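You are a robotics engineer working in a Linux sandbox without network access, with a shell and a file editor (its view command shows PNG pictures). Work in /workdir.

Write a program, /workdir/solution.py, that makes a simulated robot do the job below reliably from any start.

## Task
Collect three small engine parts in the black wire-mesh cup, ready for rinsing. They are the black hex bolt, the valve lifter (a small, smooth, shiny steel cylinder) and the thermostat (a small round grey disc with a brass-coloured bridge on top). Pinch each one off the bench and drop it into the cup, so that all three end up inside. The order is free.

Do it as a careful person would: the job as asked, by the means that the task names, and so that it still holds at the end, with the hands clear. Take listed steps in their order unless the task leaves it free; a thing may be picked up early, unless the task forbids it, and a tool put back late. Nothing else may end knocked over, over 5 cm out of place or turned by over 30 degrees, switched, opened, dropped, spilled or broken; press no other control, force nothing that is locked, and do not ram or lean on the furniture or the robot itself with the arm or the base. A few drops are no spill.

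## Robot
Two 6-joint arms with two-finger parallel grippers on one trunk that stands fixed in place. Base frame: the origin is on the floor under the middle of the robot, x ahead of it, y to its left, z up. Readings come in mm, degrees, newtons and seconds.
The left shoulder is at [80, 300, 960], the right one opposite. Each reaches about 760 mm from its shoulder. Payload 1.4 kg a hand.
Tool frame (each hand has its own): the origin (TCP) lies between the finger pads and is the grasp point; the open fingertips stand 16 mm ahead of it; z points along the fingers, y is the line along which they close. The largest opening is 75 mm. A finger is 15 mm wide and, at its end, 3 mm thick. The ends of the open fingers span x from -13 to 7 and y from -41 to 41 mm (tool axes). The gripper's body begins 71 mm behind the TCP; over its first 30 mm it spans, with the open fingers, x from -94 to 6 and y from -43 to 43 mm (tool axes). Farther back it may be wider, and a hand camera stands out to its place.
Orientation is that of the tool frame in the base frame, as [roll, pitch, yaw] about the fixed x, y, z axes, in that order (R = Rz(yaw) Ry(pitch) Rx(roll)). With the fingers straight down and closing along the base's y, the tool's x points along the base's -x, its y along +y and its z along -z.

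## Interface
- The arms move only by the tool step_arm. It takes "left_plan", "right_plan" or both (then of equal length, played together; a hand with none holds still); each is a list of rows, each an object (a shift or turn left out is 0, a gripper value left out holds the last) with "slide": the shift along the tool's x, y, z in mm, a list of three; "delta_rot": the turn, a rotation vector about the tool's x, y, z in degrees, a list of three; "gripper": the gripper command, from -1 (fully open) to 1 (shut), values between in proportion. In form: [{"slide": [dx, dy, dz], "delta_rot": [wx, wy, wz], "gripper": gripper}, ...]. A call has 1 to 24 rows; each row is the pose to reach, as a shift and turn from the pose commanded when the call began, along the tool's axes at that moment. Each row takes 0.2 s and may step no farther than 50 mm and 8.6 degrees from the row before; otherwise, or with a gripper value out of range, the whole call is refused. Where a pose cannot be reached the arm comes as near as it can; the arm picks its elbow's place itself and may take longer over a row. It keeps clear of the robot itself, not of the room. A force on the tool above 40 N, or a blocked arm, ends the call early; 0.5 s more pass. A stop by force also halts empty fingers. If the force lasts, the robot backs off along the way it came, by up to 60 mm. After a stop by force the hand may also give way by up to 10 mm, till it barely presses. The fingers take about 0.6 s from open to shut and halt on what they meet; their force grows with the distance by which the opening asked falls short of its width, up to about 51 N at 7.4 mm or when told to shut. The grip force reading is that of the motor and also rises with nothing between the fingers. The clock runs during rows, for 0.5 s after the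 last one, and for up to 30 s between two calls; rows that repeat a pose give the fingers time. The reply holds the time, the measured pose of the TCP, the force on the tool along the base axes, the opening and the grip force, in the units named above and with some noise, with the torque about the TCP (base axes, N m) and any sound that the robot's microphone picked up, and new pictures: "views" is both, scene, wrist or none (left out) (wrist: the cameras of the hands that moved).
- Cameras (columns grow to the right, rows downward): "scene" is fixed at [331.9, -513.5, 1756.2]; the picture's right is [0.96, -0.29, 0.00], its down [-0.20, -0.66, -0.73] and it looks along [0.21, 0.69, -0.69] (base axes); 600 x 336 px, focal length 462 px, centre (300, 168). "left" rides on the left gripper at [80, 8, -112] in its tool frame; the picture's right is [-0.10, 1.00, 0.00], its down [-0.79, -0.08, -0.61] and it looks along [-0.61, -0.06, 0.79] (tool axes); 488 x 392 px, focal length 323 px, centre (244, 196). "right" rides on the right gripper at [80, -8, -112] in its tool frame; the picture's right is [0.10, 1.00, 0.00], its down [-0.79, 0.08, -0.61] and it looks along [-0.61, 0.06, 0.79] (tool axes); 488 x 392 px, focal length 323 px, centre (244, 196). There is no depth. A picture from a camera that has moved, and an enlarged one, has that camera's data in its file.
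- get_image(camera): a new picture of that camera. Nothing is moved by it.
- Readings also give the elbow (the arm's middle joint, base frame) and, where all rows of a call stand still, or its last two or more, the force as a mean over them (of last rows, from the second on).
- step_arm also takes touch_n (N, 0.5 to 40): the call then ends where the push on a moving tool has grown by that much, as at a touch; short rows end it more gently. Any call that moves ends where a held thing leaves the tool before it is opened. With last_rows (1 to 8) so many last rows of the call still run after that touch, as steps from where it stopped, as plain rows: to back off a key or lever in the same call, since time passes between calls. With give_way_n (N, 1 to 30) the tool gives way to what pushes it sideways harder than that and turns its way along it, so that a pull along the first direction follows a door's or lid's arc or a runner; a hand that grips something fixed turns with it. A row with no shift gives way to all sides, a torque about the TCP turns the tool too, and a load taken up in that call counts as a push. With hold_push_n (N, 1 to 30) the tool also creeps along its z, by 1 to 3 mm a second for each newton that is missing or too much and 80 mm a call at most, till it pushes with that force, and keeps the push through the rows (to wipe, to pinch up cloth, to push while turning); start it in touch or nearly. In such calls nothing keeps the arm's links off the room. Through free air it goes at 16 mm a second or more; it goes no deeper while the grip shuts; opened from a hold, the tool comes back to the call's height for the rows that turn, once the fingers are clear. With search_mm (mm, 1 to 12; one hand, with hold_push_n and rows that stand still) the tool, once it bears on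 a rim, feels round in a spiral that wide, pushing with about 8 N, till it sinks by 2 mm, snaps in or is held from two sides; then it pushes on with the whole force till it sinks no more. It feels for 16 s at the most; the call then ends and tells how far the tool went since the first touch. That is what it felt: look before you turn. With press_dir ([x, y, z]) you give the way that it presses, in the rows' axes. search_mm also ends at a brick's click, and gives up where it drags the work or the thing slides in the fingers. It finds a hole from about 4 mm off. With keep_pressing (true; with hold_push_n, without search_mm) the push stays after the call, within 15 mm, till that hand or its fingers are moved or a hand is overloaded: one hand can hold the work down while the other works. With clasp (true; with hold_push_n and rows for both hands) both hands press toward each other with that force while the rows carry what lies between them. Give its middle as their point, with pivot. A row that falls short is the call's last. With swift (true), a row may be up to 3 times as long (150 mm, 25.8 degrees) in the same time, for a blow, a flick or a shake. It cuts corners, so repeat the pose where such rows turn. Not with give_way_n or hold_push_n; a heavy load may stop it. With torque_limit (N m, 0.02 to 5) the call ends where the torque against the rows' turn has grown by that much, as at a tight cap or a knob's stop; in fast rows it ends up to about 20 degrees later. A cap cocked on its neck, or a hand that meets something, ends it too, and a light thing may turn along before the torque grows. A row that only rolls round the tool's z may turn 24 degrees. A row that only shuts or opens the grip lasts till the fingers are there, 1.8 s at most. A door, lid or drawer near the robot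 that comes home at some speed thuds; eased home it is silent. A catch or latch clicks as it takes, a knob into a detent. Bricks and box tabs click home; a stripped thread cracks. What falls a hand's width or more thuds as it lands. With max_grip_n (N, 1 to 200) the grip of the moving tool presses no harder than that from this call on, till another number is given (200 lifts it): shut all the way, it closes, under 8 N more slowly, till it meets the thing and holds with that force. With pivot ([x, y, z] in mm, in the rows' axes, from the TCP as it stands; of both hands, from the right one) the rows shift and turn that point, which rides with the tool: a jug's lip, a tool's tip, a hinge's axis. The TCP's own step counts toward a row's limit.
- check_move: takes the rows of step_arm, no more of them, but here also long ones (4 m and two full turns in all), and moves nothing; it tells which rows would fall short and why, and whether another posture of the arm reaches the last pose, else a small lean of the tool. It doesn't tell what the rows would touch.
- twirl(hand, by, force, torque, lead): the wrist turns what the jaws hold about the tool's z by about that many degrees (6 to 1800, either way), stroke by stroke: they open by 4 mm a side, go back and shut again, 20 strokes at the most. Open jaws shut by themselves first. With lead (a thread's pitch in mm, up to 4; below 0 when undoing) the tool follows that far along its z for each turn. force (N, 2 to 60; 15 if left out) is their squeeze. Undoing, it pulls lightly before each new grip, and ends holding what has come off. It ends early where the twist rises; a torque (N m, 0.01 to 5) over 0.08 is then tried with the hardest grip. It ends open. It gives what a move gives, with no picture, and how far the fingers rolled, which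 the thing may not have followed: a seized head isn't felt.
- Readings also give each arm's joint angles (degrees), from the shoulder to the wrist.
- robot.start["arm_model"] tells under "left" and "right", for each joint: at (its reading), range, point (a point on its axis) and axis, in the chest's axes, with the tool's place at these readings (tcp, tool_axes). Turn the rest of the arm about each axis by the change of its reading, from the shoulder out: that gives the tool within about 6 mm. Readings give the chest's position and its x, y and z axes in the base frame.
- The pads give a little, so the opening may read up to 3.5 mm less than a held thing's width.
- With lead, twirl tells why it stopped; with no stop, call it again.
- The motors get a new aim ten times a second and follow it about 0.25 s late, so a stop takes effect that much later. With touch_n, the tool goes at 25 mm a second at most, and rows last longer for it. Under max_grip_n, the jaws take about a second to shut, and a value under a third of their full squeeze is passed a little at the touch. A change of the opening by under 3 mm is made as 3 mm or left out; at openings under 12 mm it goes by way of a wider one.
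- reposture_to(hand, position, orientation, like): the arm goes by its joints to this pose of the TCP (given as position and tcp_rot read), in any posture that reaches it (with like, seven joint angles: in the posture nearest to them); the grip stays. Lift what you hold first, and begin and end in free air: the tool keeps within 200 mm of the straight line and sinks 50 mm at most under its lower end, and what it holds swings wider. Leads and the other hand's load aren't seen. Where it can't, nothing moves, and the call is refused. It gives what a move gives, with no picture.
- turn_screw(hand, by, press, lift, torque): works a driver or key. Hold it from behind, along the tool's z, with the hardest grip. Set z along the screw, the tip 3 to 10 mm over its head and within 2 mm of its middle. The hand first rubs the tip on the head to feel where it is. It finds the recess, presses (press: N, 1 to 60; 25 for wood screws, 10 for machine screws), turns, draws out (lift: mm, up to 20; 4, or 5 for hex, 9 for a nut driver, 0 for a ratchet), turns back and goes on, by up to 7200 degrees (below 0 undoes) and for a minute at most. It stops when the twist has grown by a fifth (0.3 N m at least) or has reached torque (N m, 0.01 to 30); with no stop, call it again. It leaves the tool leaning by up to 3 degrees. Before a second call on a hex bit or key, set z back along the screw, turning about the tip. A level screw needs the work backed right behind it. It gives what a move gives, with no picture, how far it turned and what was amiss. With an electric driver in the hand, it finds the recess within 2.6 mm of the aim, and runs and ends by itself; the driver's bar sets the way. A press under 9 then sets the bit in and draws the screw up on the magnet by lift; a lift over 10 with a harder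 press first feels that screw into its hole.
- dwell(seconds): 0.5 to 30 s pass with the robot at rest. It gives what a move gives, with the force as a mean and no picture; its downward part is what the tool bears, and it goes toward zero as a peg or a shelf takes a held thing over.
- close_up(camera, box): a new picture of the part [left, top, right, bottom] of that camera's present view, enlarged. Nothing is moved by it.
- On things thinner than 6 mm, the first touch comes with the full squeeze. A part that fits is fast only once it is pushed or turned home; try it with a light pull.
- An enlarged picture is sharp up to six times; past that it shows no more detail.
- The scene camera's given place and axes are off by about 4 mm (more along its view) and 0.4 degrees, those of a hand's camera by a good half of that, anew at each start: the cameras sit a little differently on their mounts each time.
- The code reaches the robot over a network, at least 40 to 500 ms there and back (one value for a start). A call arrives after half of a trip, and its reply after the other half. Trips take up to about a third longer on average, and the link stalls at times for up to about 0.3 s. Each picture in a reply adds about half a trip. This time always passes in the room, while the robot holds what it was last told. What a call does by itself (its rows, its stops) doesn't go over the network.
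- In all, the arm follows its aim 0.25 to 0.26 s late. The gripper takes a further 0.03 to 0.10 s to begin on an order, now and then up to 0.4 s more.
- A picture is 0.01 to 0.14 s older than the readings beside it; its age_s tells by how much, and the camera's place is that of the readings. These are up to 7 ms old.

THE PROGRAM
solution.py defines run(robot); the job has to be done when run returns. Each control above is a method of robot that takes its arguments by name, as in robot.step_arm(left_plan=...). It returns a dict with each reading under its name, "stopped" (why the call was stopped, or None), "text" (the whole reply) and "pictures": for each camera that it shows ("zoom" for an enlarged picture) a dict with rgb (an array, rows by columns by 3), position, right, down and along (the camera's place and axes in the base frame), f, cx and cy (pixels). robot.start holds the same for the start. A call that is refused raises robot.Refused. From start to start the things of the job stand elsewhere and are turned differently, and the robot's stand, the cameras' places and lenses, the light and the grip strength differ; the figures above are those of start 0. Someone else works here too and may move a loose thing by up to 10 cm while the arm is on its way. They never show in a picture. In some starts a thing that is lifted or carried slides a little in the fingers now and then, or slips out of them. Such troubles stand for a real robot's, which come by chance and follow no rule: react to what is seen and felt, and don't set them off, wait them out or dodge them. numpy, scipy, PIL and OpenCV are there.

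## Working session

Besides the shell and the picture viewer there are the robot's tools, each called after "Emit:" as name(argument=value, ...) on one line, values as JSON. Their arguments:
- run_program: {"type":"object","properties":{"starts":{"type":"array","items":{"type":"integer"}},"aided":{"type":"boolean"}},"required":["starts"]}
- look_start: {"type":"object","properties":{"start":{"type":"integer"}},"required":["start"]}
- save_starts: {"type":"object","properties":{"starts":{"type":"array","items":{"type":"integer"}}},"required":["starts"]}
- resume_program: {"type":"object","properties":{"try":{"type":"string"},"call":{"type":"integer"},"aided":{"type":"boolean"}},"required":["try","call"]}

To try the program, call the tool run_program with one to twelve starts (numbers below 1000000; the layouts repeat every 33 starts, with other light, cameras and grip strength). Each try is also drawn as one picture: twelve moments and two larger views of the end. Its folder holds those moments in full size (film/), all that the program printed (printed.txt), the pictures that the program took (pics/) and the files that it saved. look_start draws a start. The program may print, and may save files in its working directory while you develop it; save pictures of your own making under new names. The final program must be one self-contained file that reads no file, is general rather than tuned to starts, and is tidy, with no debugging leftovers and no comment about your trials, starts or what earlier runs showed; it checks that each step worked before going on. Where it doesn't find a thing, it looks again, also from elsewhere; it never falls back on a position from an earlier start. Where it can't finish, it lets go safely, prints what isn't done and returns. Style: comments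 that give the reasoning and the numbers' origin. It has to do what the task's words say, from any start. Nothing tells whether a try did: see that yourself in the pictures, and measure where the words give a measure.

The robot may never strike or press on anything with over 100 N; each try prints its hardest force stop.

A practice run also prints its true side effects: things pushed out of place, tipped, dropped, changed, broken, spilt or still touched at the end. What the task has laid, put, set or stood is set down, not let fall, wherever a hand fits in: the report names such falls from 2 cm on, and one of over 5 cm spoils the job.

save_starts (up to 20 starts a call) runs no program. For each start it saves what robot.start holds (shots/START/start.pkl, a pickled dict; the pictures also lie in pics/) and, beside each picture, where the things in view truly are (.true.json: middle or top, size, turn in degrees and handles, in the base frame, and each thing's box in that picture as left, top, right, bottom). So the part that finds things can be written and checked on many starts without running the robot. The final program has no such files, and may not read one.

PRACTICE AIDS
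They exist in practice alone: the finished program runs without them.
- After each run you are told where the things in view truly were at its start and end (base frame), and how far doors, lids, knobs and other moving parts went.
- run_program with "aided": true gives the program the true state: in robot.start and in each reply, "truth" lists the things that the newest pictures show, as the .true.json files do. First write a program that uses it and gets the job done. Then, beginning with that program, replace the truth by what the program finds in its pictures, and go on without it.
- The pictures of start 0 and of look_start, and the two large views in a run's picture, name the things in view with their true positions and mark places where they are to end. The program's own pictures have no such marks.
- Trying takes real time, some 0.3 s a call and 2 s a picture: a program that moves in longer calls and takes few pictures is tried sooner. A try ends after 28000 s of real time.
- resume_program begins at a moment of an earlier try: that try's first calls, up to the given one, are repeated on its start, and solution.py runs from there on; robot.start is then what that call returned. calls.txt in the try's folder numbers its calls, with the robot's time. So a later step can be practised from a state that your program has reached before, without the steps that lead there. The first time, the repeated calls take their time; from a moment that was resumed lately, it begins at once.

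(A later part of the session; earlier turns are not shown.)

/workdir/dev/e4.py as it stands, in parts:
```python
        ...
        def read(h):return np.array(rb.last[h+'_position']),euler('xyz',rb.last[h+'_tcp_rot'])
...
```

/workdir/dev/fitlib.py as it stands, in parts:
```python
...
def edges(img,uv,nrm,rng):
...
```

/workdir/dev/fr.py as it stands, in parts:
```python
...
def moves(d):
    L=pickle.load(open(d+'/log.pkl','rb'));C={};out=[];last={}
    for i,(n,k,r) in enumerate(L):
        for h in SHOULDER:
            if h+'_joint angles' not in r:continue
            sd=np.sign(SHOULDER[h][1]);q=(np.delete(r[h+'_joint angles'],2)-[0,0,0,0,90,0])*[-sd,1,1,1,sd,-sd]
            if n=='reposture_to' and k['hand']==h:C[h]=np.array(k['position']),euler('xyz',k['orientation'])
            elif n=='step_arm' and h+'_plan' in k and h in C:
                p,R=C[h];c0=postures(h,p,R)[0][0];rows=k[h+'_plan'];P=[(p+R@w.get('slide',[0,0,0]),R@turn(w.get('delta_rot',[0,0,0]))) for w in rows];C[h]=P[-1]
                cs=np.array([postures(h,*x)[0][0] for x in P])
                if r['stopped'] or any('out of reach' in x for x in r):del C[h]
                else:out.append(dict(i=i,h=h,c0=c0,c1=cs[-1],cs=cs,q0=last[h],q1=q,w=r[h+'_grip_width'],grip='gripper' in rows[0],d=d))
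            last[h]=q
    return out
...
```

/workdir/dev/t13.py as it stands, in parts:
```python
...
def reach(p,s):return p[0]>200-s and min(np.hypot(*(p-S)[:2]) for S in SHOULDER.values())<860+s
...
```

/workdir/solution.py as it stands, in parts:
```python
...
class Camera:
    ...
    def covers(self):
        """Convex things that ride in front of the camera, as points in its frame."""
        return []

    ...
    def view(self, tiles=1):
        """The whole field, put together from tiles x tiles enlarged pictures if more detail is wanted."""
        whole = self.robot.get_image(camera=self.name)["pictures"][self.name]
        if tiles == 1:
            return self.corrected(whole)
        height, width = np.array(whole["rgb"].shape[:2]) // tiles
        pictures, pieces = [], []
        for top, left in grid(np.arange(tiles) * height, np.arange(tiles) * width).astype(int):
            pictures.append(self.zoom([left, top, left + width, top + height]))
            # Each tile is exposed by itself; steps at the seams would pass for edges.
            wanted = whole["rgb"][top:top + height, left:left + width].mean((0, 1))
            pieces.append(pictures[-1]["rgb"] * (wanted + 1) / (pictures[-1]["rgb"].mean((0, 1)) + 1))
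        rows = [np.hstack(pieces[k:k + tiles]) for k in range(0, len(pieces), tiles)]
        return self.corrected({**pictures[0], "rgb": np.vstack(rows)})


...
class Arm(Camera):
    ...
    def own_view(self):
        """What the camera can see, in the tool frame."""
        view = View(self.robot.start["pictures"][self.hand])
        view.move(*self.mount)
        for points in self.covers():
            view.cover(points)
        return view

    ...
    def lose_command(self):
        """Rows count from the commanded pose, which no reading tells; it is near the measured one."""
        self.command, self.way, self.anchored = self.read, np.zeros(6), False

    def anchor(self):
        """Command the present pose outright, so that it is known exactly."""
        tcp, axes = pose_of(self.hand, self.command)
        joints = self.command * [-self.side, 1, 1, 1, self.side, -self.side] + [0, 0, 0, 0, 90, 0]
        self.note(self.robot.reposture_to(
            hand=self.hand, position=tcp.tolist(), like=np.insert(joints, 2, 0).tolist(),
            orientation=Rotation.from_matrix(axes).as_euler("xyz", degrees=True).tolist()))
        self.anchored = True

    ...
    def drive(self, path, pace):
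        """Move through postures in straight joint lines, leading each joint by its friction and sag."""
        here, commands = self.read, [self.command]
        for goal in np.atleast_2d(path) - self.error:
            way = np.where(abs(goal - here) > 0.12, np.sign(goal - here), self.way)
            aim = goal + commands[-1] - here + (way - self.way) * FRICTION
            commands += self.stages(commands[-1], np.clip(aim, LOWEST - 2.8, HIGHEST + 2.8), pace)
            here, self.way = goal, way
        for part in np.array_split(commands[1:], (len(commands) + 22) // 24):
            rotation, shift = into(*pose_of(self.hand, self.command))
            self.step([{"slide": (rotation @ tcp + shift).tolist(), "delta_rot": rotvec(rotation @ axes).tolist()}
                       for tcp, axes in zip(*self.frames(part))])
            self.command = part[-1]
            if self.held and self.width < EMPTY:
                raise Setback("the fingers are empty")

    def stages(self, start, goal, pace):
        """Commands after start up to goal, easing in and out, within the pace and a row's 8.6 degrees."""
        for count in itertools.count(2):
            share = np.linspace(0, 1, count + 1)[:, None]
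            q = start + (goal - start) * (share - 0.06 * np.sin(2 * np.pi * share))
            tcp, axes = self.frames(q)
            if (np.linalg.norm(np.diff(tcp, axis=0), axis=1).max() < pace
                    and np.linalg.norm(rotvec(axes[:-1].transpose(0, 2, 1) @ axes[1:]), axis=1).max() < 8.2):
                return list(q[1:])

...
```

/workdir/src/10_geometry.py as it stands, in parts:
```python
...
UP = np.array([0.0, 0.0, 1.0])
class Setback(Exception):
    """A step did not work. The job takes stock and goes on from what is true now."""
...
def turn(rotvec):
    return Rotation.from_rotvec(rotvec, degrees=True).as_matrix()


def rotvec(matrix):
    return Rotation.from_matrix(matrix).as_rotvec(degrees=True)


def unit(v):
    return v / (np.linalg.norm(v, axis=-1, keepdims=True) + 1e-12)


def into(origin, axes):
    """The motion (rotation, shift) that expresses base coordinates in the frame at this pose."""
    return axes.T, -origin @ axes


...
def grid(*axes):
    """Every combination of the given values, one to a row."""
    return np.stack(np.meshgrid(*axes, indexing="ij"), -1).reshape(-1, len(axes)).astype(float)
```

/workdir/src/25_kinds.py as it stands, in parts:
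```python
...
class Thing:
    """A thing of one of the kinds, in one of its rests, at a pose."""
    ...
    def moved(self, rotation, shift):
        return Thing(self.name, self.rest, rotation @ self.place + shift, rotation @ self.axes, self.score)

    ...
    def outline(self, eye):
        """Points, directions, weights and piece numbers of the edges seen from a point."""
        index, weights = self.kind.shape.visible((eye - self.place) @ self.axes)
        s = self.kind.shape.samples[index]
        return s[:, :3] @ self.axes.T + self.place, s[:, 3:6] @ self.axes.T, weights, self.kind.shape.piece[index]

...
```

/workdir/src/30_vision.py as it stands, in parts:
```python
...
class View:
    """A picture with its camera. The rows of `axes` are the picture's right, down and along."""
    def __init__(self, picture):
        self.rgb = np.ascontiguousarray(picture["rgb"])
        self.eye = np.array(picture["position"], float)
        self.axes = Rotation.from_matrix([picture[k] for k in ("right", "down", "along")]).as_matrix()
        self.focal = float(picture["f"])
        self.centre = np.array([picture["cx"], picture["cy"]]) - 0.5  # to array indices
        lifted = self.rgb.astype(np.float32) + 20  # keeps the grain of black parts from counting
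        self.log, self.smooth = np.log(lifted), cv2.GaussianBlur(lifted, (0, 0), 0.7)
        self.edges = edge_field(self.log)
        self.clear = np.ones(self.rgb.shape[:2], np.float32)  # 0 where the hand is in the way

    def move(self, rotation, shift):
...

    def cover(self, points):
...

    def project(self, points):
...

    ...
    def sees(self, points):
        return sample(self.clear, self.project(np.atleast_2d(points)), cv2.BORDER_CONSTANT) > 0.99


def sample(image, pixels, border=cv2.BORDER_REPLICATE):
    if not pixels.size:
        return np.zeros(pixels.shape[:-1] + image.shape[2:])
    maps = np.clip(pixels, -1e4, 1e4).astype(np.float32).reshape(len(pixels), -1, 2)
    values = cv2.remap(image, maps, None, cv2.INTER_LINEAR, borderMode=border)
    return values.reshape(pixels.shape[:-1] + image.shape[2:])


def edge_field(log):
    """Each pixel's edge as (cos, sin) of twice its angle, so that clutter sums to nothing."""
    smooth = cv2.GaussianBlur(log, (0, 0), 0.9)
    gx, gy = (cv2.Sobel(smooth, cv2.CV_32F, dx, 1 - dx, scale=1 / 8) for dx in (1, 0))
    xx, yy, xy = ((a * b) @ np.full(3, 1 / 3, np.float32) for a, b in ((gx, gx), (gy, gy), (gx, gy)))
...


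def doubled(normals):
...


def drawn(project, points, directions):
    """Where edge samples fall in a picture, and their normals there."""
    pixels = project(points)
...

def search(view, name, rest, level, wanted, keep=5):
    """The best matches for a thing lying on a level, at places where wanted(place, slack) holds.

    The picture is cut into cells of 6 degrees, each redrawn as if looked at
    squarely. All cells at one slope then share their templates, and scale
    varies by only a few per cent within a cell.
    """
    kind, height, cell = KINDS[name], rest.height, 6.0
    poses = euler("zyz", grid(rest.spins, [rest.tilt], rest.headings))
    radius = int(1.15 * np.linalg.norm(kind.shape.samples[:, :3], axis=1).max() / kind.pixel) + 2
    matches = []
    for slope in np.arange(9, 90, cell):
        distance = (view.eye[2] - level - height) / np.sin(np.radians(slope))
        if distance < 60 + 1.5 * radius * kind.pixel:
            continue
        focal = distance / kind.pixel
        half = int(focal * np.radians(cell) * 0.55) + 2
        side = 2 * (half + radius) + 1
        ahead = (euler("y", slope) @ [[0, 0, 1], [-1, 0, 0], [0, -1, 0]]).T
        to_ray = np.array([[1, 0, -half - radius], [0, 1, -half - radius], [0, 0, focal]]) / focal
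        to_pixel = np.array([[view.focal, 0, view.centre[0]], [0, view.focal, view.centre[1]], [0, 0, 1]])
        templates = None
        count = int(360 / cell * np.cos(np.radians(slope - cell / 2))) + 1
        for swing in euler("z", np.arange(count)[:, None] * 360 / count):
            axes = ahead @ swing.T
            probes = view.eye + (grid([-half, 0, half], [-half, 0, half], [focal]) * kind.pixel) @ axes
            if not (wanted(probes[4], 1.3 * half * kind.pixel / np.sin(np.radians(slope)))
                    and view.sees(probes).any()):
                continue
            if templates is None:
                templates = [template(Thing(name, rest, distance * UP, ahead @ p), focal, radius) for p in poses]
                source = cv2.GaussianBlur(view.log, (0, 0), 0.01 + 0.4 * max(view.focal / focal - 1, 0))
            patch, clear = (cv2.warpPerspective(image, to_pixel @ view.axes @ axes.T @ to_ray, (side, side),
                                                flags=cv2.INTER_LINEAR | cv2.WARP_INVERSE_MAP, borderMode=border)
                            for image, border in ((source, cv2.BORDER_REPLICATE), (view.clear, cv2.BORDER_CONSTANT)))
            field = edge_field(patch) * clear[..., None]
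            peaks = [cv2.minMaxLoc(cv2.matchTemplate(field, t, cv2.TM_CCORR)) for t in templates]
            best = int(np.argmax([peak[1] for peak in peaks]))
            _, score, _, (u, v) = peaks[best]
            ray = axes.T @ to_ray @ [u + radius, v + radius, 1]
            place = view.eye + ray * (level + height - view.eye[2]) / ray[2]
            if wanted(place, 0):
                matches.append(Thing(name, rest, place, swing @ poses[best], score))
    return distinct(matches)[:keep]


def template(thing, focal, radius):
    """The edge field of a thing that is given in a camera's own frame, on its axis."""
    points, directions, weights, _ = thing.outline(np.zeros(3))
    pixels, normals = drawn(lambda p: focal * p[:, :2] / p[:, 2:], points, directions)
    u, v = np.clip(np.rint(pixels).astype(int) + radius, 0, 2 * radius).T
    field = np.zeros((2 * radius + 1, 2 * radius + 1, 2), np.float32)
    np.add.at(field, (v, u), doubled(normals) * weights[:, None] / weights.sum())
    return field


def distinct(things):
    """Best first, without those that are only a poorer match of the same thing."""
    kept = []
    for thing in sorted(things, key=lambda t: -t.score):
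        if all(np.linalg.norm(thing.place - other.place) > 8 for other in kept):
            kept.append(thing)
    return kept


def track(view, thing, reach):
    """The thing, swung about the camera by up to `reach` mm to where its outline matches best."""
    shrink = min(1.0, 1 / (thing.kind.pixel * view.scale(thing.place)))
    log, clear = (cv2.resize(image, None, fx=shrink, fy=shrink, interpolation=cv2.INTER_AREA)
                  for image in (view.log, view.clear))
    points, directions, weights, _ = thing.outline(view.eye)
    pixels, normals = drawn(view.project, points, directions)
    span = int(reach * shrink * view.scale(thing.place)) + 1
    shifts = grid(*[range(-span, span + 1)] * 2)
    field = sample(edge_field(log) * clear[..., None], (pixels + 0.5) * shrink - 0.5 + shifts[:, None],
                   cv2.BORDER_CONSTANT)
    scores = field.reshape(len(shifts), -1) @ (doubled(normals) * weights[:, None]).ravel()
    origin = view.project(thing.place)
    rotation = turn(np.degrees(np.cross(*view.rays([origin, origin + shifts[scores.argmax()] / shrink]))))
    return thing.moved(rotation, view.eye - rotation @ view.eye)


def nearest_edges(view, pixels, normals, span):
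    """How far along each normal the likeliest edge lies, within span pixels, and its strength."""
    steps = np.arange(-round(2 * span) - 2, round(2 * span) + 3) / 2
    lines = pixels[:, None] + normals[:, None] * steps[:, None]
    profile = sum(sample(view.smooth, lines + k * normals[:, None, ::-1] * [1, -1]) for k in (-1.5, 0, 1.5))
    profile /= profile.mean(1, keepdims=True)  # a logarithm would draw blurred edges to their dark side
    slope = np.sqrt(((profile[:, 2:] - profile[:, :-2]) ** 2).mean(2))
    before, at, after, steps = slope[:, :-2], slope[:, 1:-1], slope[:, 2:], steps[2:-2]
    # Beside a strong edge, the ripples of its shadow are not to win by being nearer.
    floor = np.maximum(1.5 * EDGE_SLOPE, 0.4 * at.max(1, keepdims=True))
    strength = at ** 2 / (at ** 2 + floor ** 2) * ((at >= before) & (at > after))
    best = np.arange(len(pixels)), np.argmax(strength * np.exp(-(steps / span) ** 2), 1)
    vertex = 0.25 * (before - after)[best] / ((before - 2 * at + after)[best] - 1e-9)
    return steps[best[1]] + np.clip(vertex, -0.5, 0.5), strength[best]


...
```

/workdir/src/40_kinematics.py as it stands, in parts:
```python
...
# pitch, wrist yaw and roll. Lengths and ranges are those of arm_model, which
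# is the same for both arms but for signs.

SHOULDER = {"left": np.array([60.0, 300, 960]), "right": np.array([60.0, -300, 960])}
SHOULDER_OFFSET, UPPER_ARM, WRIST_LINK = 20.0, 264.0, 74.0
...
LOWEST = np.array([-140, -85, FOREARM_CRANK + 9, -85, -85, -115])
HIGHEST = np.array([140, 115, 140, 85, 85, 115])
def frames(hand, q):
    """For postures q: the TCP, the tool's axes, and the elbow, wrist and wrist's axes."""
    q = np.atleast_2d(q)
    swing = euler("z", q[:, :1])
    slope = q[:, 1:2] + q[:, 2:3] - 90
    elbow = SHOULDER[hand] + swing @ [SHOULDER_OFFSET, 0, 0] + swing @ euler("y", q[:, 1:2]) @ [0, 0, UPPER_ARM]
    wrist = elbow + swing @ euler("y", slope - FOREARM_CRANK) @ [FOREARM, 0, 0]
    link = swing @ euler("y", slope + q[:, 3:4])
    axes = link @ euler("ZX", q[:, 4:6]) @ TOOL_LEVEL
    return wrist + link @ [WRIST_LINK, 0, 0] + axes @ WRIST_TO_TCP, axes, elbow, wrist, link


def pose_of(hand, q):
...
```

View /workdir/runs/007_start0/film.png

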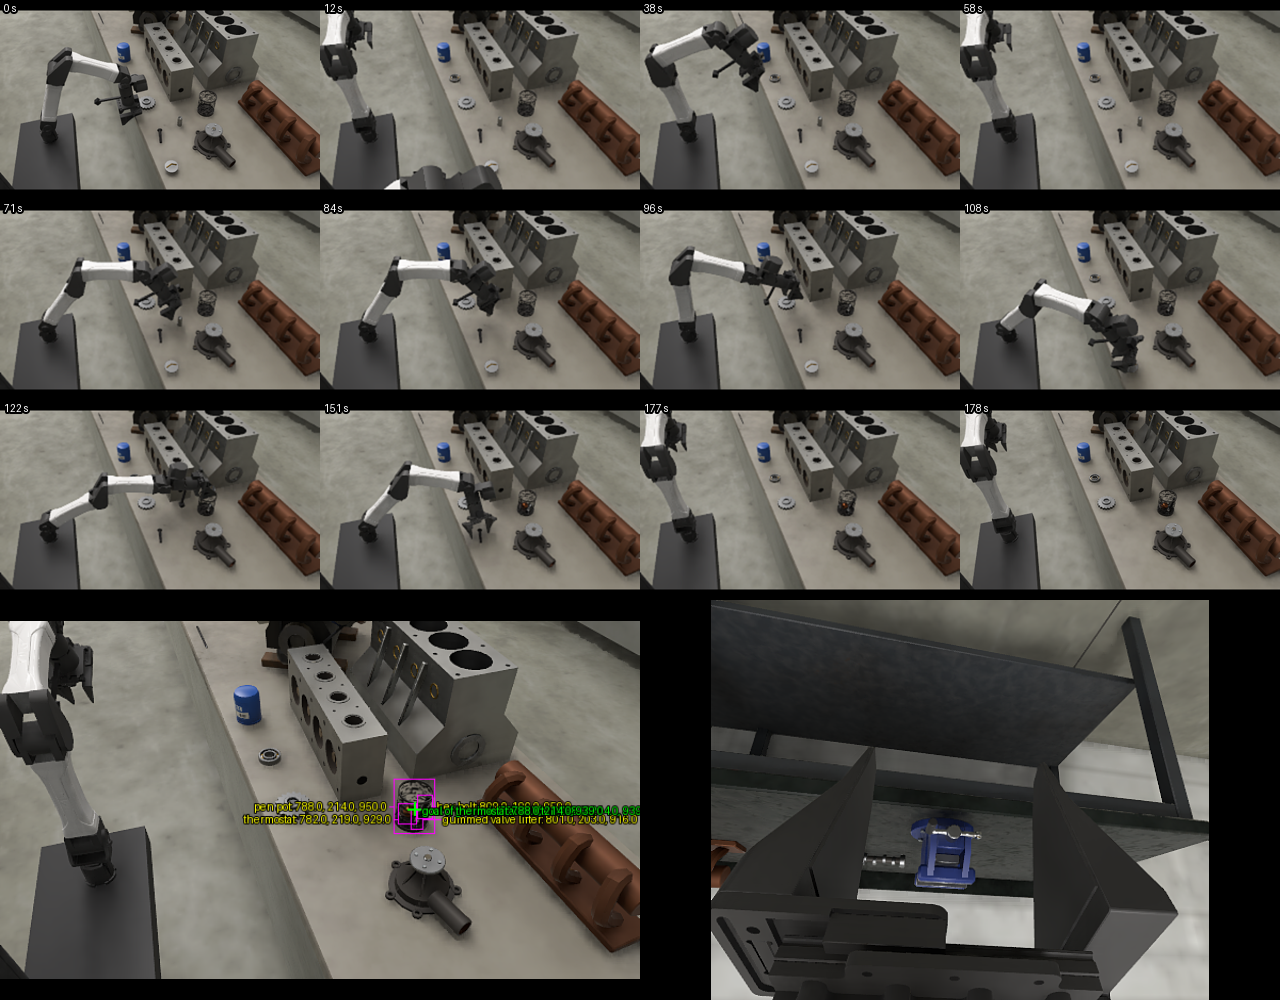

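```bash
cd /workdir && cat dev/e3.py dev/e4.py dev/e5.py dev/t11.py dev/t9.py| head -200; cat runs/008_start0/solution.py | tail -70
```

```text
def run(robot):
    rb=Log(robot);rec=[]
    try:
      for h in ('right','left'):
        s=SIDE[h]
        a=Arm(rb,h)
        a.go(a.p+[-20,0,160],tool(0,20))
        def sync():
            r=rb.reposture_to(hand=h,position=a.p.tolist(),orientation=Rot.from_matrix(a.R).as_euler('xyz',degrees=True).tolist(),like=ik(h,a.p,a.R)[0].tolist())
            print('SYNC',r['t'],pose(r,h)[0]-a.p,r['stopped'],[ (k,v) for k,v in r.items() if k not in rb.log[1][2]]);
        sync()
        def go(p,R,tag,**k):
            q0=ik(h,*pose(rb.last,h))[0]
            r=a.go(p,R,**k);rec.append((h,tag,ik(h,a.p,a.R)[0],q0,ik(h,*pose(r,h))[0],r[h+'_joint angles']))
            for k,v in r.items():
                if 'reach' in k:print('SHORT',v)
        if h=='right':
          for tl,z in ((85,1040),(40,1000)):
            for x in np.arange(790,835,3) if tl==85 else np.arange(620,665,3):
                p=np.array([x,300*s,z]);R=tool(0,tl)
                r=rb.check_move(**{h+'_plan':[{'slide':(a.R.T@(p-a.p)).tolist(),'delta_rot':Rot.from_matrix(a.R.T@R).as_rotvec(degrees=True).tolist()}]})
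                q,d=ik(h,p,R);print('CHK',tl,x,round(d,1),q[3].round(1),r['text'][:150])
        rng=np.random.default_rng(0)
        for i in range(6):
            p=np.array([rng.uniform(430,520),s*rng.uniform(50,200),rng.uniform(1040,1070)]);tl=rng.uniform(36,50)
            if i%2: p+=[170,-s*30,70];tl+=35
            R=tool(np.degrees(np.arctan2(p[1]-300*s,p[0]-60)),tl,rng.uniform(-50,50)*(i%2==0))
            go(p,R,'big');go(p,R,'hold')
            for j in range(5): go(a.p+rng.normal(0,5,3),R,'small')
            go(a.p+[0,0,-20],R,'slow',step=4);go(a.p+[0,0,20],R,'slow',step=4)
            go(np.array([380,300*s,1060]),tool(0,25),'home')
        sync()
    finally: rb.save();pickle.dump(rec,open('rec.pkl','wb'));print(' '*3000)
def run(robot):
    rb=Log(robot)
    try:
        T={o['name']:o for o in robot.start['truth']};Q={};C={}
        def read(h):return np.array(rb.last[h+'_position']),euler('xyz',rb.last[h+'_tcp_rot'])
        def move(h,q,**k):
            p0,R0=pose_of(h,Q[h]);n=2
            while 1:
                s=np.linspace(0,1,n+1)[:,None];p,R=frames(h,Q[h]+(q-Q[h])*s)[:2]
                if np.linalg.norm(np.diff(p,axis=0),axis=1).max()<46 and np.linalg.norm(rotvec(R[:-1].transpose(0,2,1)@R[1:]),axis=1).max()<7.5:break
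                n+=1
            if n>12: move(h,(q+Q[h])/2);return move(h,q,**k)
            rows=[{'slide':(R0.T@(a-p0)).tolist(),'delta_rot':rotvec(R0.T@b).tolist()} for a,b in zip(p[1:],R[1:])]
            r=rb.step_arm(**{h+'_plan':rows+rows[-1:]*(2 if k else 0)},**k);Q[h]=q
            for o in r['truth']:T[o['name']]=o
            if r['stopped'] or 'reach' in r['text']:print('PROBLEM',r['stopped'],[v for k,v in r.items() if 'reach' in k]);raise SystemError
        for h in SHOULDER:
            p,R=read(h);Q[h]=postures(h,p,R)[0][0]
            move(h,postures(h,np.r_[p[:2],1010],R)[0][0])
            p=SHOULDER[h]+euler('z',Q[h][0])@[330,0,160];R=tool_axes(h,p,[28,0,0])[0]
            move(h,postures(h,p,R)[0][0])
            rb.reposture_to(hand=h,position=p.tolist(),orientation=Rotation.from_matrix(R).as_euler('xyz',degrees=True).tolist(),like=rb.last[h+'_joint angles'])
            q=Q[h].copy();q[0]=85*np.sign(SHOULDER[h][1]);move(h,q);C[h]=q
        rb.get_image(camera='scene')
        for j in range(3):
            for i in range(3):
                for o in rb.close_up(camera='scene',box=[200*i,112*j,200*i+200,112*j+112])['truth']:T[o['name']]=o
        c=robot.start['pictures']['scene']
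        for n in ('hex bolt','gummed valve lifter','thermostat','pen pot'):
            d=T[n]['centre']-c['position'];z=d@c['along'];u=300+c['f']*(d@c['right'])/z;v=168+c['f']*(d@c['down'])/z
            w=75 if n=='pen pot' else 50;u=int(np.clip(u,w,600-w));v=int(np.clip(v,w*.56,336-w*.56))
            rb.close_up(camera='scene',box=[u-w,v-int(w*.56),u+w,v+int(w*.56)])
        rng=np.random.default_rng(int(abs(c['position'][0])*10))
        P=np.array([T[n]['centre'] for n in ('hex bolt','gummed valve lifter','thermostat','pen pot')]);H=T['pen pot']['foot_top_z'][0]
        for h in SHOULDER:
            if np.linalg.norm(P-SHOULDER[h],axis=1).min()>720:continue
            q=C[h].copy();q[0]=0;move(h,q,views='wrist')
            c=robot.start['pictures'][h];p0=np.array(robot.start[h+'_position']);R0=euler('xyz',robot.start[h+'_tcp_rot'])
            A=np.array([c['right'],c['down'],c['along']])@R0;e=R0.T@(c['position']-p0)
            qs=rng.uniform([-70,-5,25,15,-45,-110],[70,50,100,85,45,110],(60000,6));p,R=frames(h,qs)[:2]
            X=(np.einsum('nji,nkj->nki',R,P[None]-p[:,None])-e)@A.T;u=X[...,0]/X[...,2]*323;v=X[...,1]/X[...,2]*323
            seen=((X[...,2]>100)&(X[...,2]<560)&(abs(u)<205)&(v>-165)&(v<-50)).sum(1)
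            ok=np.where((seen>=min(3,seen.max()))&(p[:,2]<1150)&(np.linalg.norm((p-SHOULDER[h])[:,:2],axis=1)>310))[0];k=0
            for i in ok:
                B=[(*o['centre'][:2],o['yaw'],o['size'][0]/2,o['size'][1]/2,0,o['foot_top_z'][1]+10) for o in T.values()]
                cc,r=arm_balls(h,Q[h]+(qs[i]-Q[h])*np.linspace(0,1,20)[:,None],hand_balls(h,75))
                c2,r=arm_balls(h,q+(qs[i]-q)*np.linspace(0,1,20)[:,None],hand_balls(h,75));cc=np.vstack([cc,c2])
                if (np.minimum(distance_to(B,cc),cc[...,2]-H)-r).min()>35:
                    move(h,qs[i],views='wrist');k+=1
                    if k==NV:break
            move(h,q);move(h,C[h])
    except SystemError: pass
    finally: rb.log.append(('truth',T,{'pictures':{}}));rb.save()
NV=7
def run(robot):
    rb=Log(robot);job=Job(rb);arm=job.arms[0];job.unfold(arm);job.park(arm)
    base=np.array([95,42,45,45,0,0.]);arm.drive(base,40);rng=np.random.default_rng(int(arm.read[1]*10))
    prof=[[.5,1],[.1,.35,.65,.9,1],[.15,.45,.7,.85,.93,.97,1],np.linspace(0,1,11)[1:]]
    for i in range(96):
        goal=base+rng.uniform(-1,1,6)*[1.5,4,5,4,3,3];s=np.array(prof[i%4])[:,None];q=arm.command+(goal-arm.command)*s
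        R,t=into(*pose_of('left',arm.command))
        arm.step([{"slide":(R@p+t).tolist(),"delta_rot":rotvec(R@a).tolist()} for p,a in zip(*arm.frames(q))]);arm.command=goal
        if i<16:arm.step([{'slide':[0,0,0]}]*3)
    rb.save()
exec(open('dev/lib.py').read())
np.set_printoptions(precision=2)
V=list(load_views())
def fit(name,make,x,spans):
    x=np.array(x,float);P=[]
    for s,c,v,T in V:
        if name in T and v.sees(T[name].points()).mean()>.9:
            t=T[name];m=align(v,track(v,t,4),.1);d=np.linalg.norm(t.place-v.eye)
            if m.score>.55 and d/v.focal<1.3:P.append((v,m.axes,v.eye+unit(m.place-v.eye)*d))
    for span in spans:
        S=make(x);dS=[(make(x+.001*e).samples[:,:3]-S.samples[:,:3])/.001 for e in np.eye(len(x))];H=np.eye(len(x));g=0
        for v,R,t in P:
            i,w=S.visible((v.eye-t)@R);p=S.samples[i,:3]@R.T+t;u,n=drawn(v.project,p,S.samples[i,3:6]@R.T);k=v.focal/np.linalg.norm(t-v.eye)
            o,st=nearest_edges(v,u,n,max(1.5,span*k));J=np.stack([((v.project(p+.01*d)-u)*n).sum(1)/.01 for d in [d[i]@R.T for d in dS]+list(v.axes[:2])],1)
            w=w*st*v.sees(p)/(1+o*o);A=J.T@(J*w[:,None]);b=J.T@(w*o);K=A[:-2,-2:]@np.linalg.inv(A[-2:,-2:]+np.eye(2));H=H+A[:-2,:-2]-K@A[-2:,:-2];g=g+b[:-2]-K@b[-2:]
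        x+=np.linalg.solve(H,g)
    print(name,len(P),x)
fit('cup',lambda x:Shape(cylinder(x[0],-49,x[1],48,solid=False,spacing=9),cylinder(x[2],x[3],x[4],48,solid=False,spacing=9)),[40.4,-41,40.7,42,48.7],[2]*4)
fit('bolt',lambda x:Shape(cylinder(x[0],-34,x[1],6,spacing=2.6),cylinder(x[2],-27,x[3],16,spacing=6)),[10.6,-26.4,5.7,34],[2]*4)
fit('lifter',lambda x:Shape(cylinder(x[0],-24,x[1],spacing=5),cylinder(x[2],x[1],x[3],spacing=5),cylinder(x[0],x[3],x[4],spacing=4.4),mark(x[5],x[4]*UP)),[10.5,-4.5,9.3,6.5,24,7.8],[2]*4)
exec(open('dev/lib.py').read())
np.set_printoptions(precision=2)
D=[d for d in pickle.load(open('dev/err.pkl','rb')) if d[5]>=3]
keys=sorted(set((d[0],d[1]) for d in D))
def jac(h,q):
    p,R=pose_of(h,q);C=[]
    for e in np.eye(6):
        p2,R2=pose_of(h,q+.01*e);C.append(np.r_[p2-p,rotvec(R2@R.T)]/.01)
    C+=[np.r_[e,0,0,0] for e in np.eye(3)]+[np.r_[e,0,0,0] for e in R.T]+[np.r_[np.radians(np.cross(e,p-SHOULDER[h])),e] for e in np.eye(3)[:2]]+[np.r_[0,0,0,e] for e in R.T]
    A=euler('z',q[0]);C+=[np.r_[e,0,0,0] for e in A.T[:2]]
    return np.array(C).T
base=[.7,1.2,1.2,2,2,2]
for nm,sd in(('joints',base+[0]*13),('+base',base+[6]*3+[0]*10),('+tool',base+[0]*3+[6]*3+[0]*7),('+tilt',base+[0]*6+[.6]*2+[0]*5),('+toolrot',base+[0]*8+[2]*3+[0]*2),('+radial',base+[0]*11+[6,6]),('all',base+[6]*6+[.6]*2+[2]*3+[6,6])):
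    Rs=[];X=[]
    for k in keys:
        d=[x for x in D if x[:2]==k];W=np.tile([.5]*3+[4]*3,len(d));J=np.vstack([jac(k[1],x[2]) for x in d])*sd;y=np.concatenate([np.r_[x[3],x[4]] for x in d]);w=W
        for _ in range(5):
            x=np.linalg.solve((J*w[:,None]**2).T@J+np.eye(len(sd)),J.T@(w*w*y));r=y-J@x;w=W/np.sqrt(1+(r*W/2)**2)
        X.append(x*sd);Rs+=[np.r_[a[:3]@euler('z',b[2][0]),a[3:]@euler('z',b[2][0])] for a,b in zip(r.reshape(-1,6),d)]
    print(nm.ljust(9),np.mean(np.abs(Rs),0),'mean',np.mean(X,0)[np.array(sd)>0],'sd',np.std(X,0)[np.array(sd)>0])
        view, _ = self.world.look(arm)
        if self.world.seek(arm, view, name, KINDS[name].rests, self.fallen[name], 50):
            del self.fallen[name]

    def check(self, camera, tiles, names):
        """The cup has to stand, and what was dropped into it must not lie around it."""
        view, gone = self.world.look(camera, tiles)
        strays = [name for name in names
                  if self.world.seek(camera, view, name, KINDS[name].rests, self.things["cup"].place, 220)]
        self.todo += strays
        if strays:
            raise Setback("beside the cup: " + ", ".join(strays))

    def advance(self):
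        """Do the one step that the present state calls for. True when the job is done."""
        holder = next((arm for arm in self.arms if arm.held), None)
        if self.missing():
            self.survey()
        elif holder and self.planner(holder).drop(self.things["cup"]).q is not None:
            self.drop(holder)
        elif holder:
            self.set_down(holder, self.relay(holder, holder.held, holder.lean))
        elif self.todo:
            self.pick(*self.choose())
        else:
            for arm in self.arms:
                self.park(arm)
            self.check(self.scene, 3, PARTS)
            return True
        return False


def run(robot):
    job, upset = Job(robot), False
    for arm in job.arms:
        job.unfold(arm)
    for _ in range(TURNS):
        try:
            if upset:
                for arm in job.arms:
                    job.recover(arm)
            upset = False
            if job.advance():
                print("Done: the three parts are in the cup.")
                return
        except (Setback, robot.Refused) as trouble:
            print("Setback:", trouble)
            upset = True
    print("Not in the cup:", ", ".join(job.todo))
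import pickle
class Log:
    def __init__(s,robot):
        s.robot=robot; s.log=[('start',{},robot.start)]; s.last=robot.start; s.Refused=robot.Refused; s.start=robot.start
    def __getattr__(s,n):
        def f(**k):
            r=getattr(s.robot,n)(**k); s.log.append((n,k,r))
            if 'left_position' in r: s.last=r
            return r
        return f
    def save(s): pickle.dump(s.log,open('log.pkl','wb'))
def run(robot):
    rb=Log(robot);job=Job(rb);arm=job.arms[0];job.unfold(arm);job.park(arm)
    base=np.array([95,42,45,45,0,0.]);arm.drive(base,40);rng=np.random.default_rng(int(arm.read[1]*10))
    prof=[[.5,1],[.1,.35,.65,.9,1],[.15,.45,.7,.85,.93,.97,1],np.linspace(0,1,11)[1:]]
    for i in range(96):
        goal=base+rng.uniform(-1,1,6)*[1.5,4,5,4,3,3];s=np.array(prof[i%4])[:,None];q=arm.command+(goal-arm.command)*s
        R,t=into(*pose_of('left',arm.command))
        arm.step([{"slide":(R@p+t).tolist(),"delta_rot":rotvec(R@a).tolist()} for p,a in zip(*arm.frames(q))]);arm.command=goal
        if i<16:arm.step([{'slide':[0,0,0]}]*3)
    rb.save()
```

```bash
cd /workdir && cp -r src dev/src_v1 && python3 - <<'E'
import re
def sub(f,a,b,n=1):
    s=open(f).read(); assert a in s,(f,a); open(f,'w').write(s.replace(a,b) if n==0 else s.replace(a,b,n))
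f='src/40_kinematics.py'
s=open(f).read()
s=s.replace('(hand,','(base,').replace('SHOULDER[hand]','base')
s=s.replace('''# is the same for both arms but for signs.
''','''# is the same for both arms but for signs. `base` is where an arm is mounted.
''').replace('SHOULDER = {','BASES = {')
open(f,'w').write(s)
f='src/30_vision.py'
s=open(f).read()
a=s.index('def template(');b=s.index('def distinct(')
s=s[:a]+'''def template(thing, eye, project, radius):
    """The edge field that a thing would give, drawn by `project` about the template's middle."""
    points, directions, weights, _ = thing.outline(eye)
    pixels, normals = drawn(project, points, directions)
    inside = abs(pixels).max(1) < radius
    u, v = np.rint(pixels[inside]).astype(int).T + radius
    field = np.zeros((2 * radius + 1, 2 * radius + 1, 2), np.float32)
    np.add.at(field, (v, u), (doubled(normals) * weights[:, None] / weights.sum())[inside])
    return field


'''+s[b:]
s=s.replace('''                templates = [template(Thing(name, rest, distance * UP, ahead @ p), focal, radius) for p in poses]
''','''                templates = [template(Thing(name, rest, distance * UP, ahead @ pose), np.zeros(3),
                                      lambda p: focal * p[:, :2] / p[:, 2:], radius) for pose in poses]
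''')
a=s.index('def track(');b=s.index('def nearest_edges(')
s=s[:a]+'''def track(view, thing, reach):
    """The thing, swung about the camera by up to `reach` mm to where its outline matches best."""
    focal = np.linalg.norm(thing.place - view.eye) / thing.kind.pixel
    along = unit(thing.place - view.eye)
    axes = view.axes @ Rotation.align_vectors([view.axes[2]], [along])[0].as_matrix()
    radius, span = template_radius(thing.kind), int(reach / thing.kind.pixel) + 1
    wanted = template(thing.moved(axes, -axes @ view.eye), focal, radius)
    u, v = cv2.minMaxLoc(cv2.matchTemplate(view.redrawn(axes, focal, radius + span), wanted, cv2.TM_CCORR))[3]
    rotation = turn(np.degrees(np.cross(along, unit(np.array([u - span, v - span, focal]) @ axes))))
    return thing.moved(rotation, view.eye - rotation @ view.eye)


'''+s[b:]
# template back to the camera-frame form
a=s.index('def template(');b=s.index('def distinct(')
s=s[:a]+'''def template_radius(kind):
    return int(1.15 * np.linalg.norm(kind.shape.samples[:, :3], axis=1).max() / kind.pixel) + 2


def template(thing, focal, radius):
    """The edge field of a thing that is given in a camera's own frame, on its axis."""
    points, directions, weights, _ = thing.outline(np.zeros(3))
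    pixels, normals = drawn(lambda p: focal * p[:, :2] / p[:, 2:], points, directions)
    u, v = np.clip(np.rint(pixels).astype(int) + radius, 0, 2 * radius).T
    field = np.zeros((2 * radius + 1, 2 * radius + 1, 2), np.float32)
    np.add.at(field, (v, u), doubled(normals) * weights[:, None] / weights.sum())
    return field


'''+s[b:]
s=s.replace('''                templates = [template(Thing(name, rest, distance * UP, ahead @ pose), np.zeros(3),
                                      lambda p: focal * p[:, :2] / p[:, 2:], radius) for pose in poses]
                source = cv2.GaussianBlur(view.log, (0, 0), 0.01 + 0.4 * max(view.focal / focal - 1, 0))
            patch, clear = (cv2.warpPerspective(image, to_pixel @ view.axes @ axes.T @ to_ray, (side, side),
                                                flags=cv2.INTER_LINEAR | cv2.WARP_INVERSE_MAP, borderMode=border)
                            for image, border in ((source, cv2.BORDER_REPLICATE), (view.clear, cv2.BORDER_CONSTANT)))
            field = edge_field(patch) * clear[..., None]
''','''                templates = [template(Thing(name, rest, distance * UP, ahead @ p), focal, radius) for p in poses]
            field = view.redrawn(axes, focal, half + radius)
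''')
s=s.replace('''        side = 2 * (half + radius) + 1
''','').replace('''        to_ray = np.array([[1, 0, -half - radius], [0, 1, -half - radius], [0, 0, focal]]) / focal
        to_pixel = np.array([[view.focal, 0, view.centre[0]], [0, view.focal, view.centre[1]], [0, 0, 1]])
''','').replace('''ray = axes.T @ to_ray @ [u + radius, v + radius, 1]''','''ray = np.array([u - half, v - half, focal]) @ axes''')
s=s.replace('''    radius = int(1.15 * np.linalg.norm(kind.shape.samples[:, :3], axis=1).max() / kind.pixel) + 2
    matches = []
''','''    radius, matches = template_radius(kind), []
''')
s=s.replace('''        return sample(self.clear, self.project(np.atleast_2d(points)), cv2.BORDER_CONSTANT) > 0.99
''','''        return sample(self.clear, self.project(np.atleast_2d(points)), cv2.BORDER_CONSTANT) > 0.99

    def redrawn(self, axes, focal, half):
        """The edge field as a camera with other axes and focal length would see it, `half` pixels each way."""
        blur = round(0.4 * max(self.focal / focal - 1, 0), 1)
        if blur not in self.blurred:
            self.blurred[blur] = cv2.GaussianBlur(self.blurred[0], (0, 0), blur)
        to_pixel = np.array([[self.focal, 0, self.centre[0]], [0, self.focal, self.centre[1]], [0, 0, 1]])
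        warp = to_pixel @ self.axes @ axes.T @ [[1, 0, -half], [0, 1, -half], [0, 0, focal]]
        patch, clear = (cv2.warpPerspective(image, warp, (2 * half + 1,) * 2, borderMode=border,
                                            flags=cv2.INTER_LINEAR | cv2.WARP_INVERSE_MAP)
                        for image, border in ((self.blurred[blur], cv2.BORDER_REPLICATE),
                                              (self.clear, cv2.BORDER_CONSTANT)))
        return edge_field(patch) * clear[..., None]
''')
s=s.replace('''        self.log, self.smooth = np.log(lifted), cv2.GaussianBlur(lifted, (0, 0), 0.7)
        self.edges = edge_field(self.log)
''','''        self.smooth, self.blurred = cv2.GaussianBlur(lifted, (0, 0), 0.7), {0: np.log(lifted)}
        self.edges = edge_field(self.blurred[0])
''')
open(f,'w').write(s)
E
cat > src/45_arm.py <<'E'
# ---------------------------------------------------------- cameras and arms


class Camera:
    """A camera whose frame follows from some readings; the truth is `error` more than they say."""

    doubt = np.array([5, 5, 5, 0.4, 0.4, 0.4])  # as given for the scene camera, in mm and degrees

    def __init__(self, robot, name):
        self.robot, self.name = robot, name
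        self.read = np.r_[robot.start["pictures"][name]["position"], 0, 0, 0]
        self.error = np.zeros(len(self.doubt))

    def frames(self, readings):
        return readings[:, :3], turn(readings[:, 3:])

    def pose(self):
        origins, axes = self.frames((self.read + self.error)[None])
        return origins[0], axes[0]

    def covers(self):
        """Convex things that ride in front of the camera, as points in its frame."""
        return []

    def corrected(self, picture):
        view, (origins, axes) = View(picture), self.frames(self.read[None])
        view.move(*into(origins[0], axes[0]))
        for points in self.covers():
            view.cover(points)
        view.move(*self.pose()[::-1])
        return view

    def zoom(self, box):
        return self.robot.close_up(camera=self.name, box=[int(v) for v in box])["pictures"]["zoom"]

    def view(self, tiles=1):
        """The whole field, put together from tiles x tiles enlarged pictures if more detail is wanted."""
        whole = self.robot.get_image(camera=self.name)["pictures"][self.name]
        if tiles == 1:
            return self.corrected(whole)
        height, width = np.array(whole["rgb"].shape[:2]) // tiles
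        pictures, pieces = [], []
        for top, left in grid(np.arange(tiles) * height, np.arange(tiles) * width).astype(int):
            pictures.append(self.zoom([left, top, left + width, top + height]))
            # Each tile is exposed by itself; steps at the seams would pass for edges.
            wanted = whole["rgb"][top:top + height, left:left + width].mean((0, 1))
            pieces.append(pictures[-1]["rgb"] * (wanted + 1) / (pictures[-1]["rgb"].mean((0, 1)) + 1))
        rows = [np.hstack(pieces[k:k + tiles]) for k in range(0, len(pieces), tiles)]
        return self.corrected({**pictures[0], "rgb": np.vstack(rows)})


FRICTION = np.array([0.2, 0.7, 0.3, 0.26, 0.28, 0.28])  # degrees by which each joint stays behind its command
BRISK, GENTLE = 40, 14  # mm a row
WIDEST, EMPTY = 75.0, 1.5  # mm; jaws that read less than EMPTY hold nothing


class Arm(Camera):
    """An arm, with its camera. Its readings are six joints and its base; postures given to it are true ones."""

    # Most of the given 2 to 6 degrees arise in the wrist, and the hand is most out in reach.
    doubt = np.array([0.5, 0.6, 0.5, 1.8, 1.8, 1.8, 8, 3, 3])

    def __init__(self, robot, hand):
        super().__init__(robot, hand)
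        self.side = np.sign(BASES[hand][1])
        self.signs = np.array([-self.side, 1, 1, 1, self.side, -self.side])
        self.held = None  # the part in the fingers, in the tool frame
        self.sag = np.zeros(6)  # what weight adds to the friction; learnt on the way
        self.note(robot.start)
        self.mount = into(*self.pose())
        self.lose_command()

    def frames(self, readings):
        return frames(readings[:, 6:], readings[:, :6])[:2]

    @property
    def base(self):
        return self.read[6:] + self.error[6:]

    def posture(self):
        return self.read[:6] + self.error[:6]

    def covers(self):
        finger = np.array([[x, self.width / 2 + y, z] for z, back, thick in ((18, -7, 5), (-58, -94, 34))
                           for x in (8, back) for y in (-2, thick)])
        hand = [finger, finger * [1, -1, 1], grid([-94, 8], [-72, 72], [-58, -80])]
        return hand + ([self.held.points()] if self.held else [])

    def own_view(self):
        """What the camera can see, in the tool frame."""
        view = View(self.robot.start["pictures"][self.name])
        view.move(*self.mount)
        for points in self.covers():
            view.cover(points)
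        return view

    def note(self, reply):
        # Of the seven angles read, the third is no real joint and the sixth is 90 when straight.
        joints = np.delete(reply[self.name + "_joint angles"], 2) - [0, 0, 0, 0, 90, 0]
        self.read = np.r_[joints * self.signs, BASES[self.name]]
        self.width = reply[self.name + "_grip_width"]

    def lose_command(self):
        """Rows count from the commanded pose, which no reading tells; it is near the measured one."""
        self.command, self.way, self.anchored = self.read[:6], np.zeros(6), False

    def anchor(self):
        """Command the present pose outright, so that it is known exactly."""
        tcp, axes = pose_of(BASES[self.name], self.command)
        joints = np.insert(self.command * self.signs + [0, 0, 0, 0, 90, 0], 2, 0)
        self.note(self.robot.reposture_to(
            hand=self.name, position=tcp.tolist(), like=joints.tolist(),
            orientation=Rotation.from_matrix(axes).as_euler("xyz", degrees=True).tolist()))
        self.anchored = True

    def step(self, rows):
        reply = self.robot.step_arm(**{self.name + "_plan": rows})
        self.note(reply)
        trouble = reply["stopped"] or next((key for key in reply if "out of reach" in key), None)
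        if trouble:
            self.lose_command()
            raise Setback(trouble)
        if self.held and self.width < EMPTY:
            raise Setback(f"the {self.held.name} has left the fingers")

    def grip(self, opening):
        if opening == 0 or abs(opening - self.width) > 3:
            self.step([{"gripper": float(1 - 2 * min(opening, WIDEST) / WIDEST)}] * 2)

    def drive(self, path, pace):
        """Move through postures in straight joint lines, leading each joint by its friction and sag."""
        here, commands = self.read[:6], [self.command]
        for goal in np.atleast_2d(path) - self.error[:6]:
            self.way = np.clip(self.way + (goal - here) / 0.4, -1, 1)  # friction builds up over 0.4 degrees
            aim = np.clip(goal + self.way * FRICTION + self.sag, LOWEST - 2.8, HIGHEST + 2.8)
            commands += self.stages(commands[-1], aim, pace)
            here = goal
        for part in np.array_split(commands[1:], (len(commands) + 22) // 24):
            rotation, shift = into(*pose_of(self.base, self.command))
            self.command = part[-1]
            self.step([{"slide": (rotation @ tcp + shift).tolist(), "delta_rot": rotvec(rotation @ axes).tolist()}
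                       for tcp, axes in zip(*frames(self.base, part)[:2])])
        # Where a joint sticks is partly chance, so only a part of what is left over is taken for sag.
        self.sag = np.clip(self.sag + 0.4 * (here - self.read[:6]), -1.5, 1.5)

    def stages(self, start, goal, pace):
        """Commands after start up to goal, easing in and out, within the pace and a row's 8.6 degrees."""
        for count in itertools.count(2):
            share = np.linspace(0, 1, count + 1)[:, None]
            q = start + (goal - start) * (share - 0.06 * np.sin(2 * np.pi * share))
            tcp, axes = frames(self.base, q)[:2]
            if (np.linalg.norm(np.diff(tcp, axis=0), axis=1).max() < pace
                    and np.linalg.norm(rotvec(axes[:-1].transpose(0, 2, 1) @ axes[1:]), axis=1).max() < 8.2):
                return list(q[1:])

    def settle(self, q, within):
        """Move gently until the TCP is within so many mm of a posture's; gives what is left.

        Height counts less: the shoulder sticks and slips by some 4 mm, and a pinch forgives that.
        """
        for tries in itertools.count():
            miss = np.linalg.norm((self.pose()[0] - pose_of(self.base, q)[0]) * [1, 1, 0.4])
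            if tries == 4 or (miss < within and abs(q - self.posture()).max() < 2):
                return miss
            self.drive(q, GENTLE)


E
python3 - <<'E'
import json,glob,numpy as np
# distances of unmodelled things from parts and cup
D={}
for i in range(33):
    T={}
    for f in glob.glob('/workdir/shots/%d/pics/*.true.json'%i):
        for o in json.load(open(f))['things']:T[o['name']]=o
    for n,o in T.items():
        c,s=np.cos(np.radians(o['yaw'])),np.sin(np.radians(o['yaw']))
        for k,names in (('part',('hex bolt','gummed valve lifter','thermostat')),('cup',('pen pot',))):
            ds=[]
            for m in names:
                if m in T and m!=n:
                    d=np.array(T[m]['centre'][:2])-o['centre'][:2];a=abs(c*d[0]+s*d[1])-o['size'][0]/2;b=abs(c*d[1]-s*d[0])-o['size'][1]/2
                    ds.append(np.hypot(max(a,0),max(b,0)))
            if ds:D.setdefault((n,k),[]).append((round(min(ds)),i))
        D[(n,'size')]=[o['size']]
for k in sorted(D):print(k,len(D[k]),sorted(D[k])[:5])
E
```

```text
('ball bearing', 'cup') 23 [(305, 24), (312, 9), (312, 11), (330, 20), (336, 12)]
('ball bearing', 'part') 23 [(205, 31), (249, 14), (256, 6), (257, 21), (268, 18)]
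('ball bearing', 'size') 1 [[62.0, 59.0, 17.0]]
('gummed valve lifter', 'cup') 33 [(69, 15), (72, 1), (90, 11), (91, 20), (100, 18)]
('gummed valve lifter', 'part') 33 [(45, 5), (57, 11), (65, 8), (66, 32), (68, 10)]
('gummed valve lifter', 'size') 1 [[21.0, 21.0, 48.0]]
('hex bolt', 'cup') 33 [(64, 11), (83, 16), (94, 30), (96, 10), (110, 4)]
('hex bolt', 'part') 33 [(31, 5), (35, 11), (46, 32), (47, 7), (47, 10)]
('hex bolt', 'size') 1 [[69.0, 22.0, 20.0]]
('oil filter', 'cup') 10 [(509, 9), (540, 12), (544, 13), (549, 31), (550, 27)]
('oil filter', 'part') 10 [(410, 31), (464, 18), (505, 12), (513, 15), (520, 8)]
('oil filter', 'size') 1 [[75.0, 75.0, 100.0]]
('pen pot', 'part') 33 [(34, 11), (40, 15), (42, 1), (59, 20), (62, 16)]
('pen pot', 'size') 1 [[80.0, 80.0, 98.0]]
('rocker arm', 'cup') 22 [(409, 10), (410, 14), (430, 7), (434, 32), (439, 4)]
('rocker arm', 'part') 22 [(138, 24), (142, 20), (156, 11), (172, 32), (174, 7)]
('rocker arm', 'size') 1 [[75.0, 22.0, 21.0]]
('thermostat', 'cup') 33 [(155, 10), (188, 12), (214, 16), (221, 6), (221, 25)]
('thermostat', 'part') 33 [(65, 25), (70, 12), (71, 3), (77, 27), (92, 29)]
('thermostat', 'size') 1 [[52.0, 52.0, 21.0]]
('timing gear', 'cup') 32 [(96, 24), (99, 11), (108, 20), (115, 1), (128, 9)]
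('timing gear', 'part') 32 [(26, 14), (31, 7), (36, 1), (37, 6), (38, 21)]
('timing gear', 'size') 1 [[87.0, 87.0, 24.0]]
('twin-cam head', 'cup') 27 [(80, 9), (92, 22), (93, 24), (96, 13), (96, 27)]
('twin-cam head', 'part') 27 [(32, 31), (35, 18), (76, 21), (85, 14), (121, 4)]
('twin-cam head', 'size') 1 [[480.0, 130.0, 190.0]]
('water pump', 'cup') 22 [(68, 10), (70, 14), (73, 8), (90, 7), (91, 15)]
('water pump', 'part') 22 [(42, 17), (43, 10), (48, 1), (50, 24), (54, 7)]
('water pump', 'size') 1 [[214.0, 157.0, 93.0]]
```

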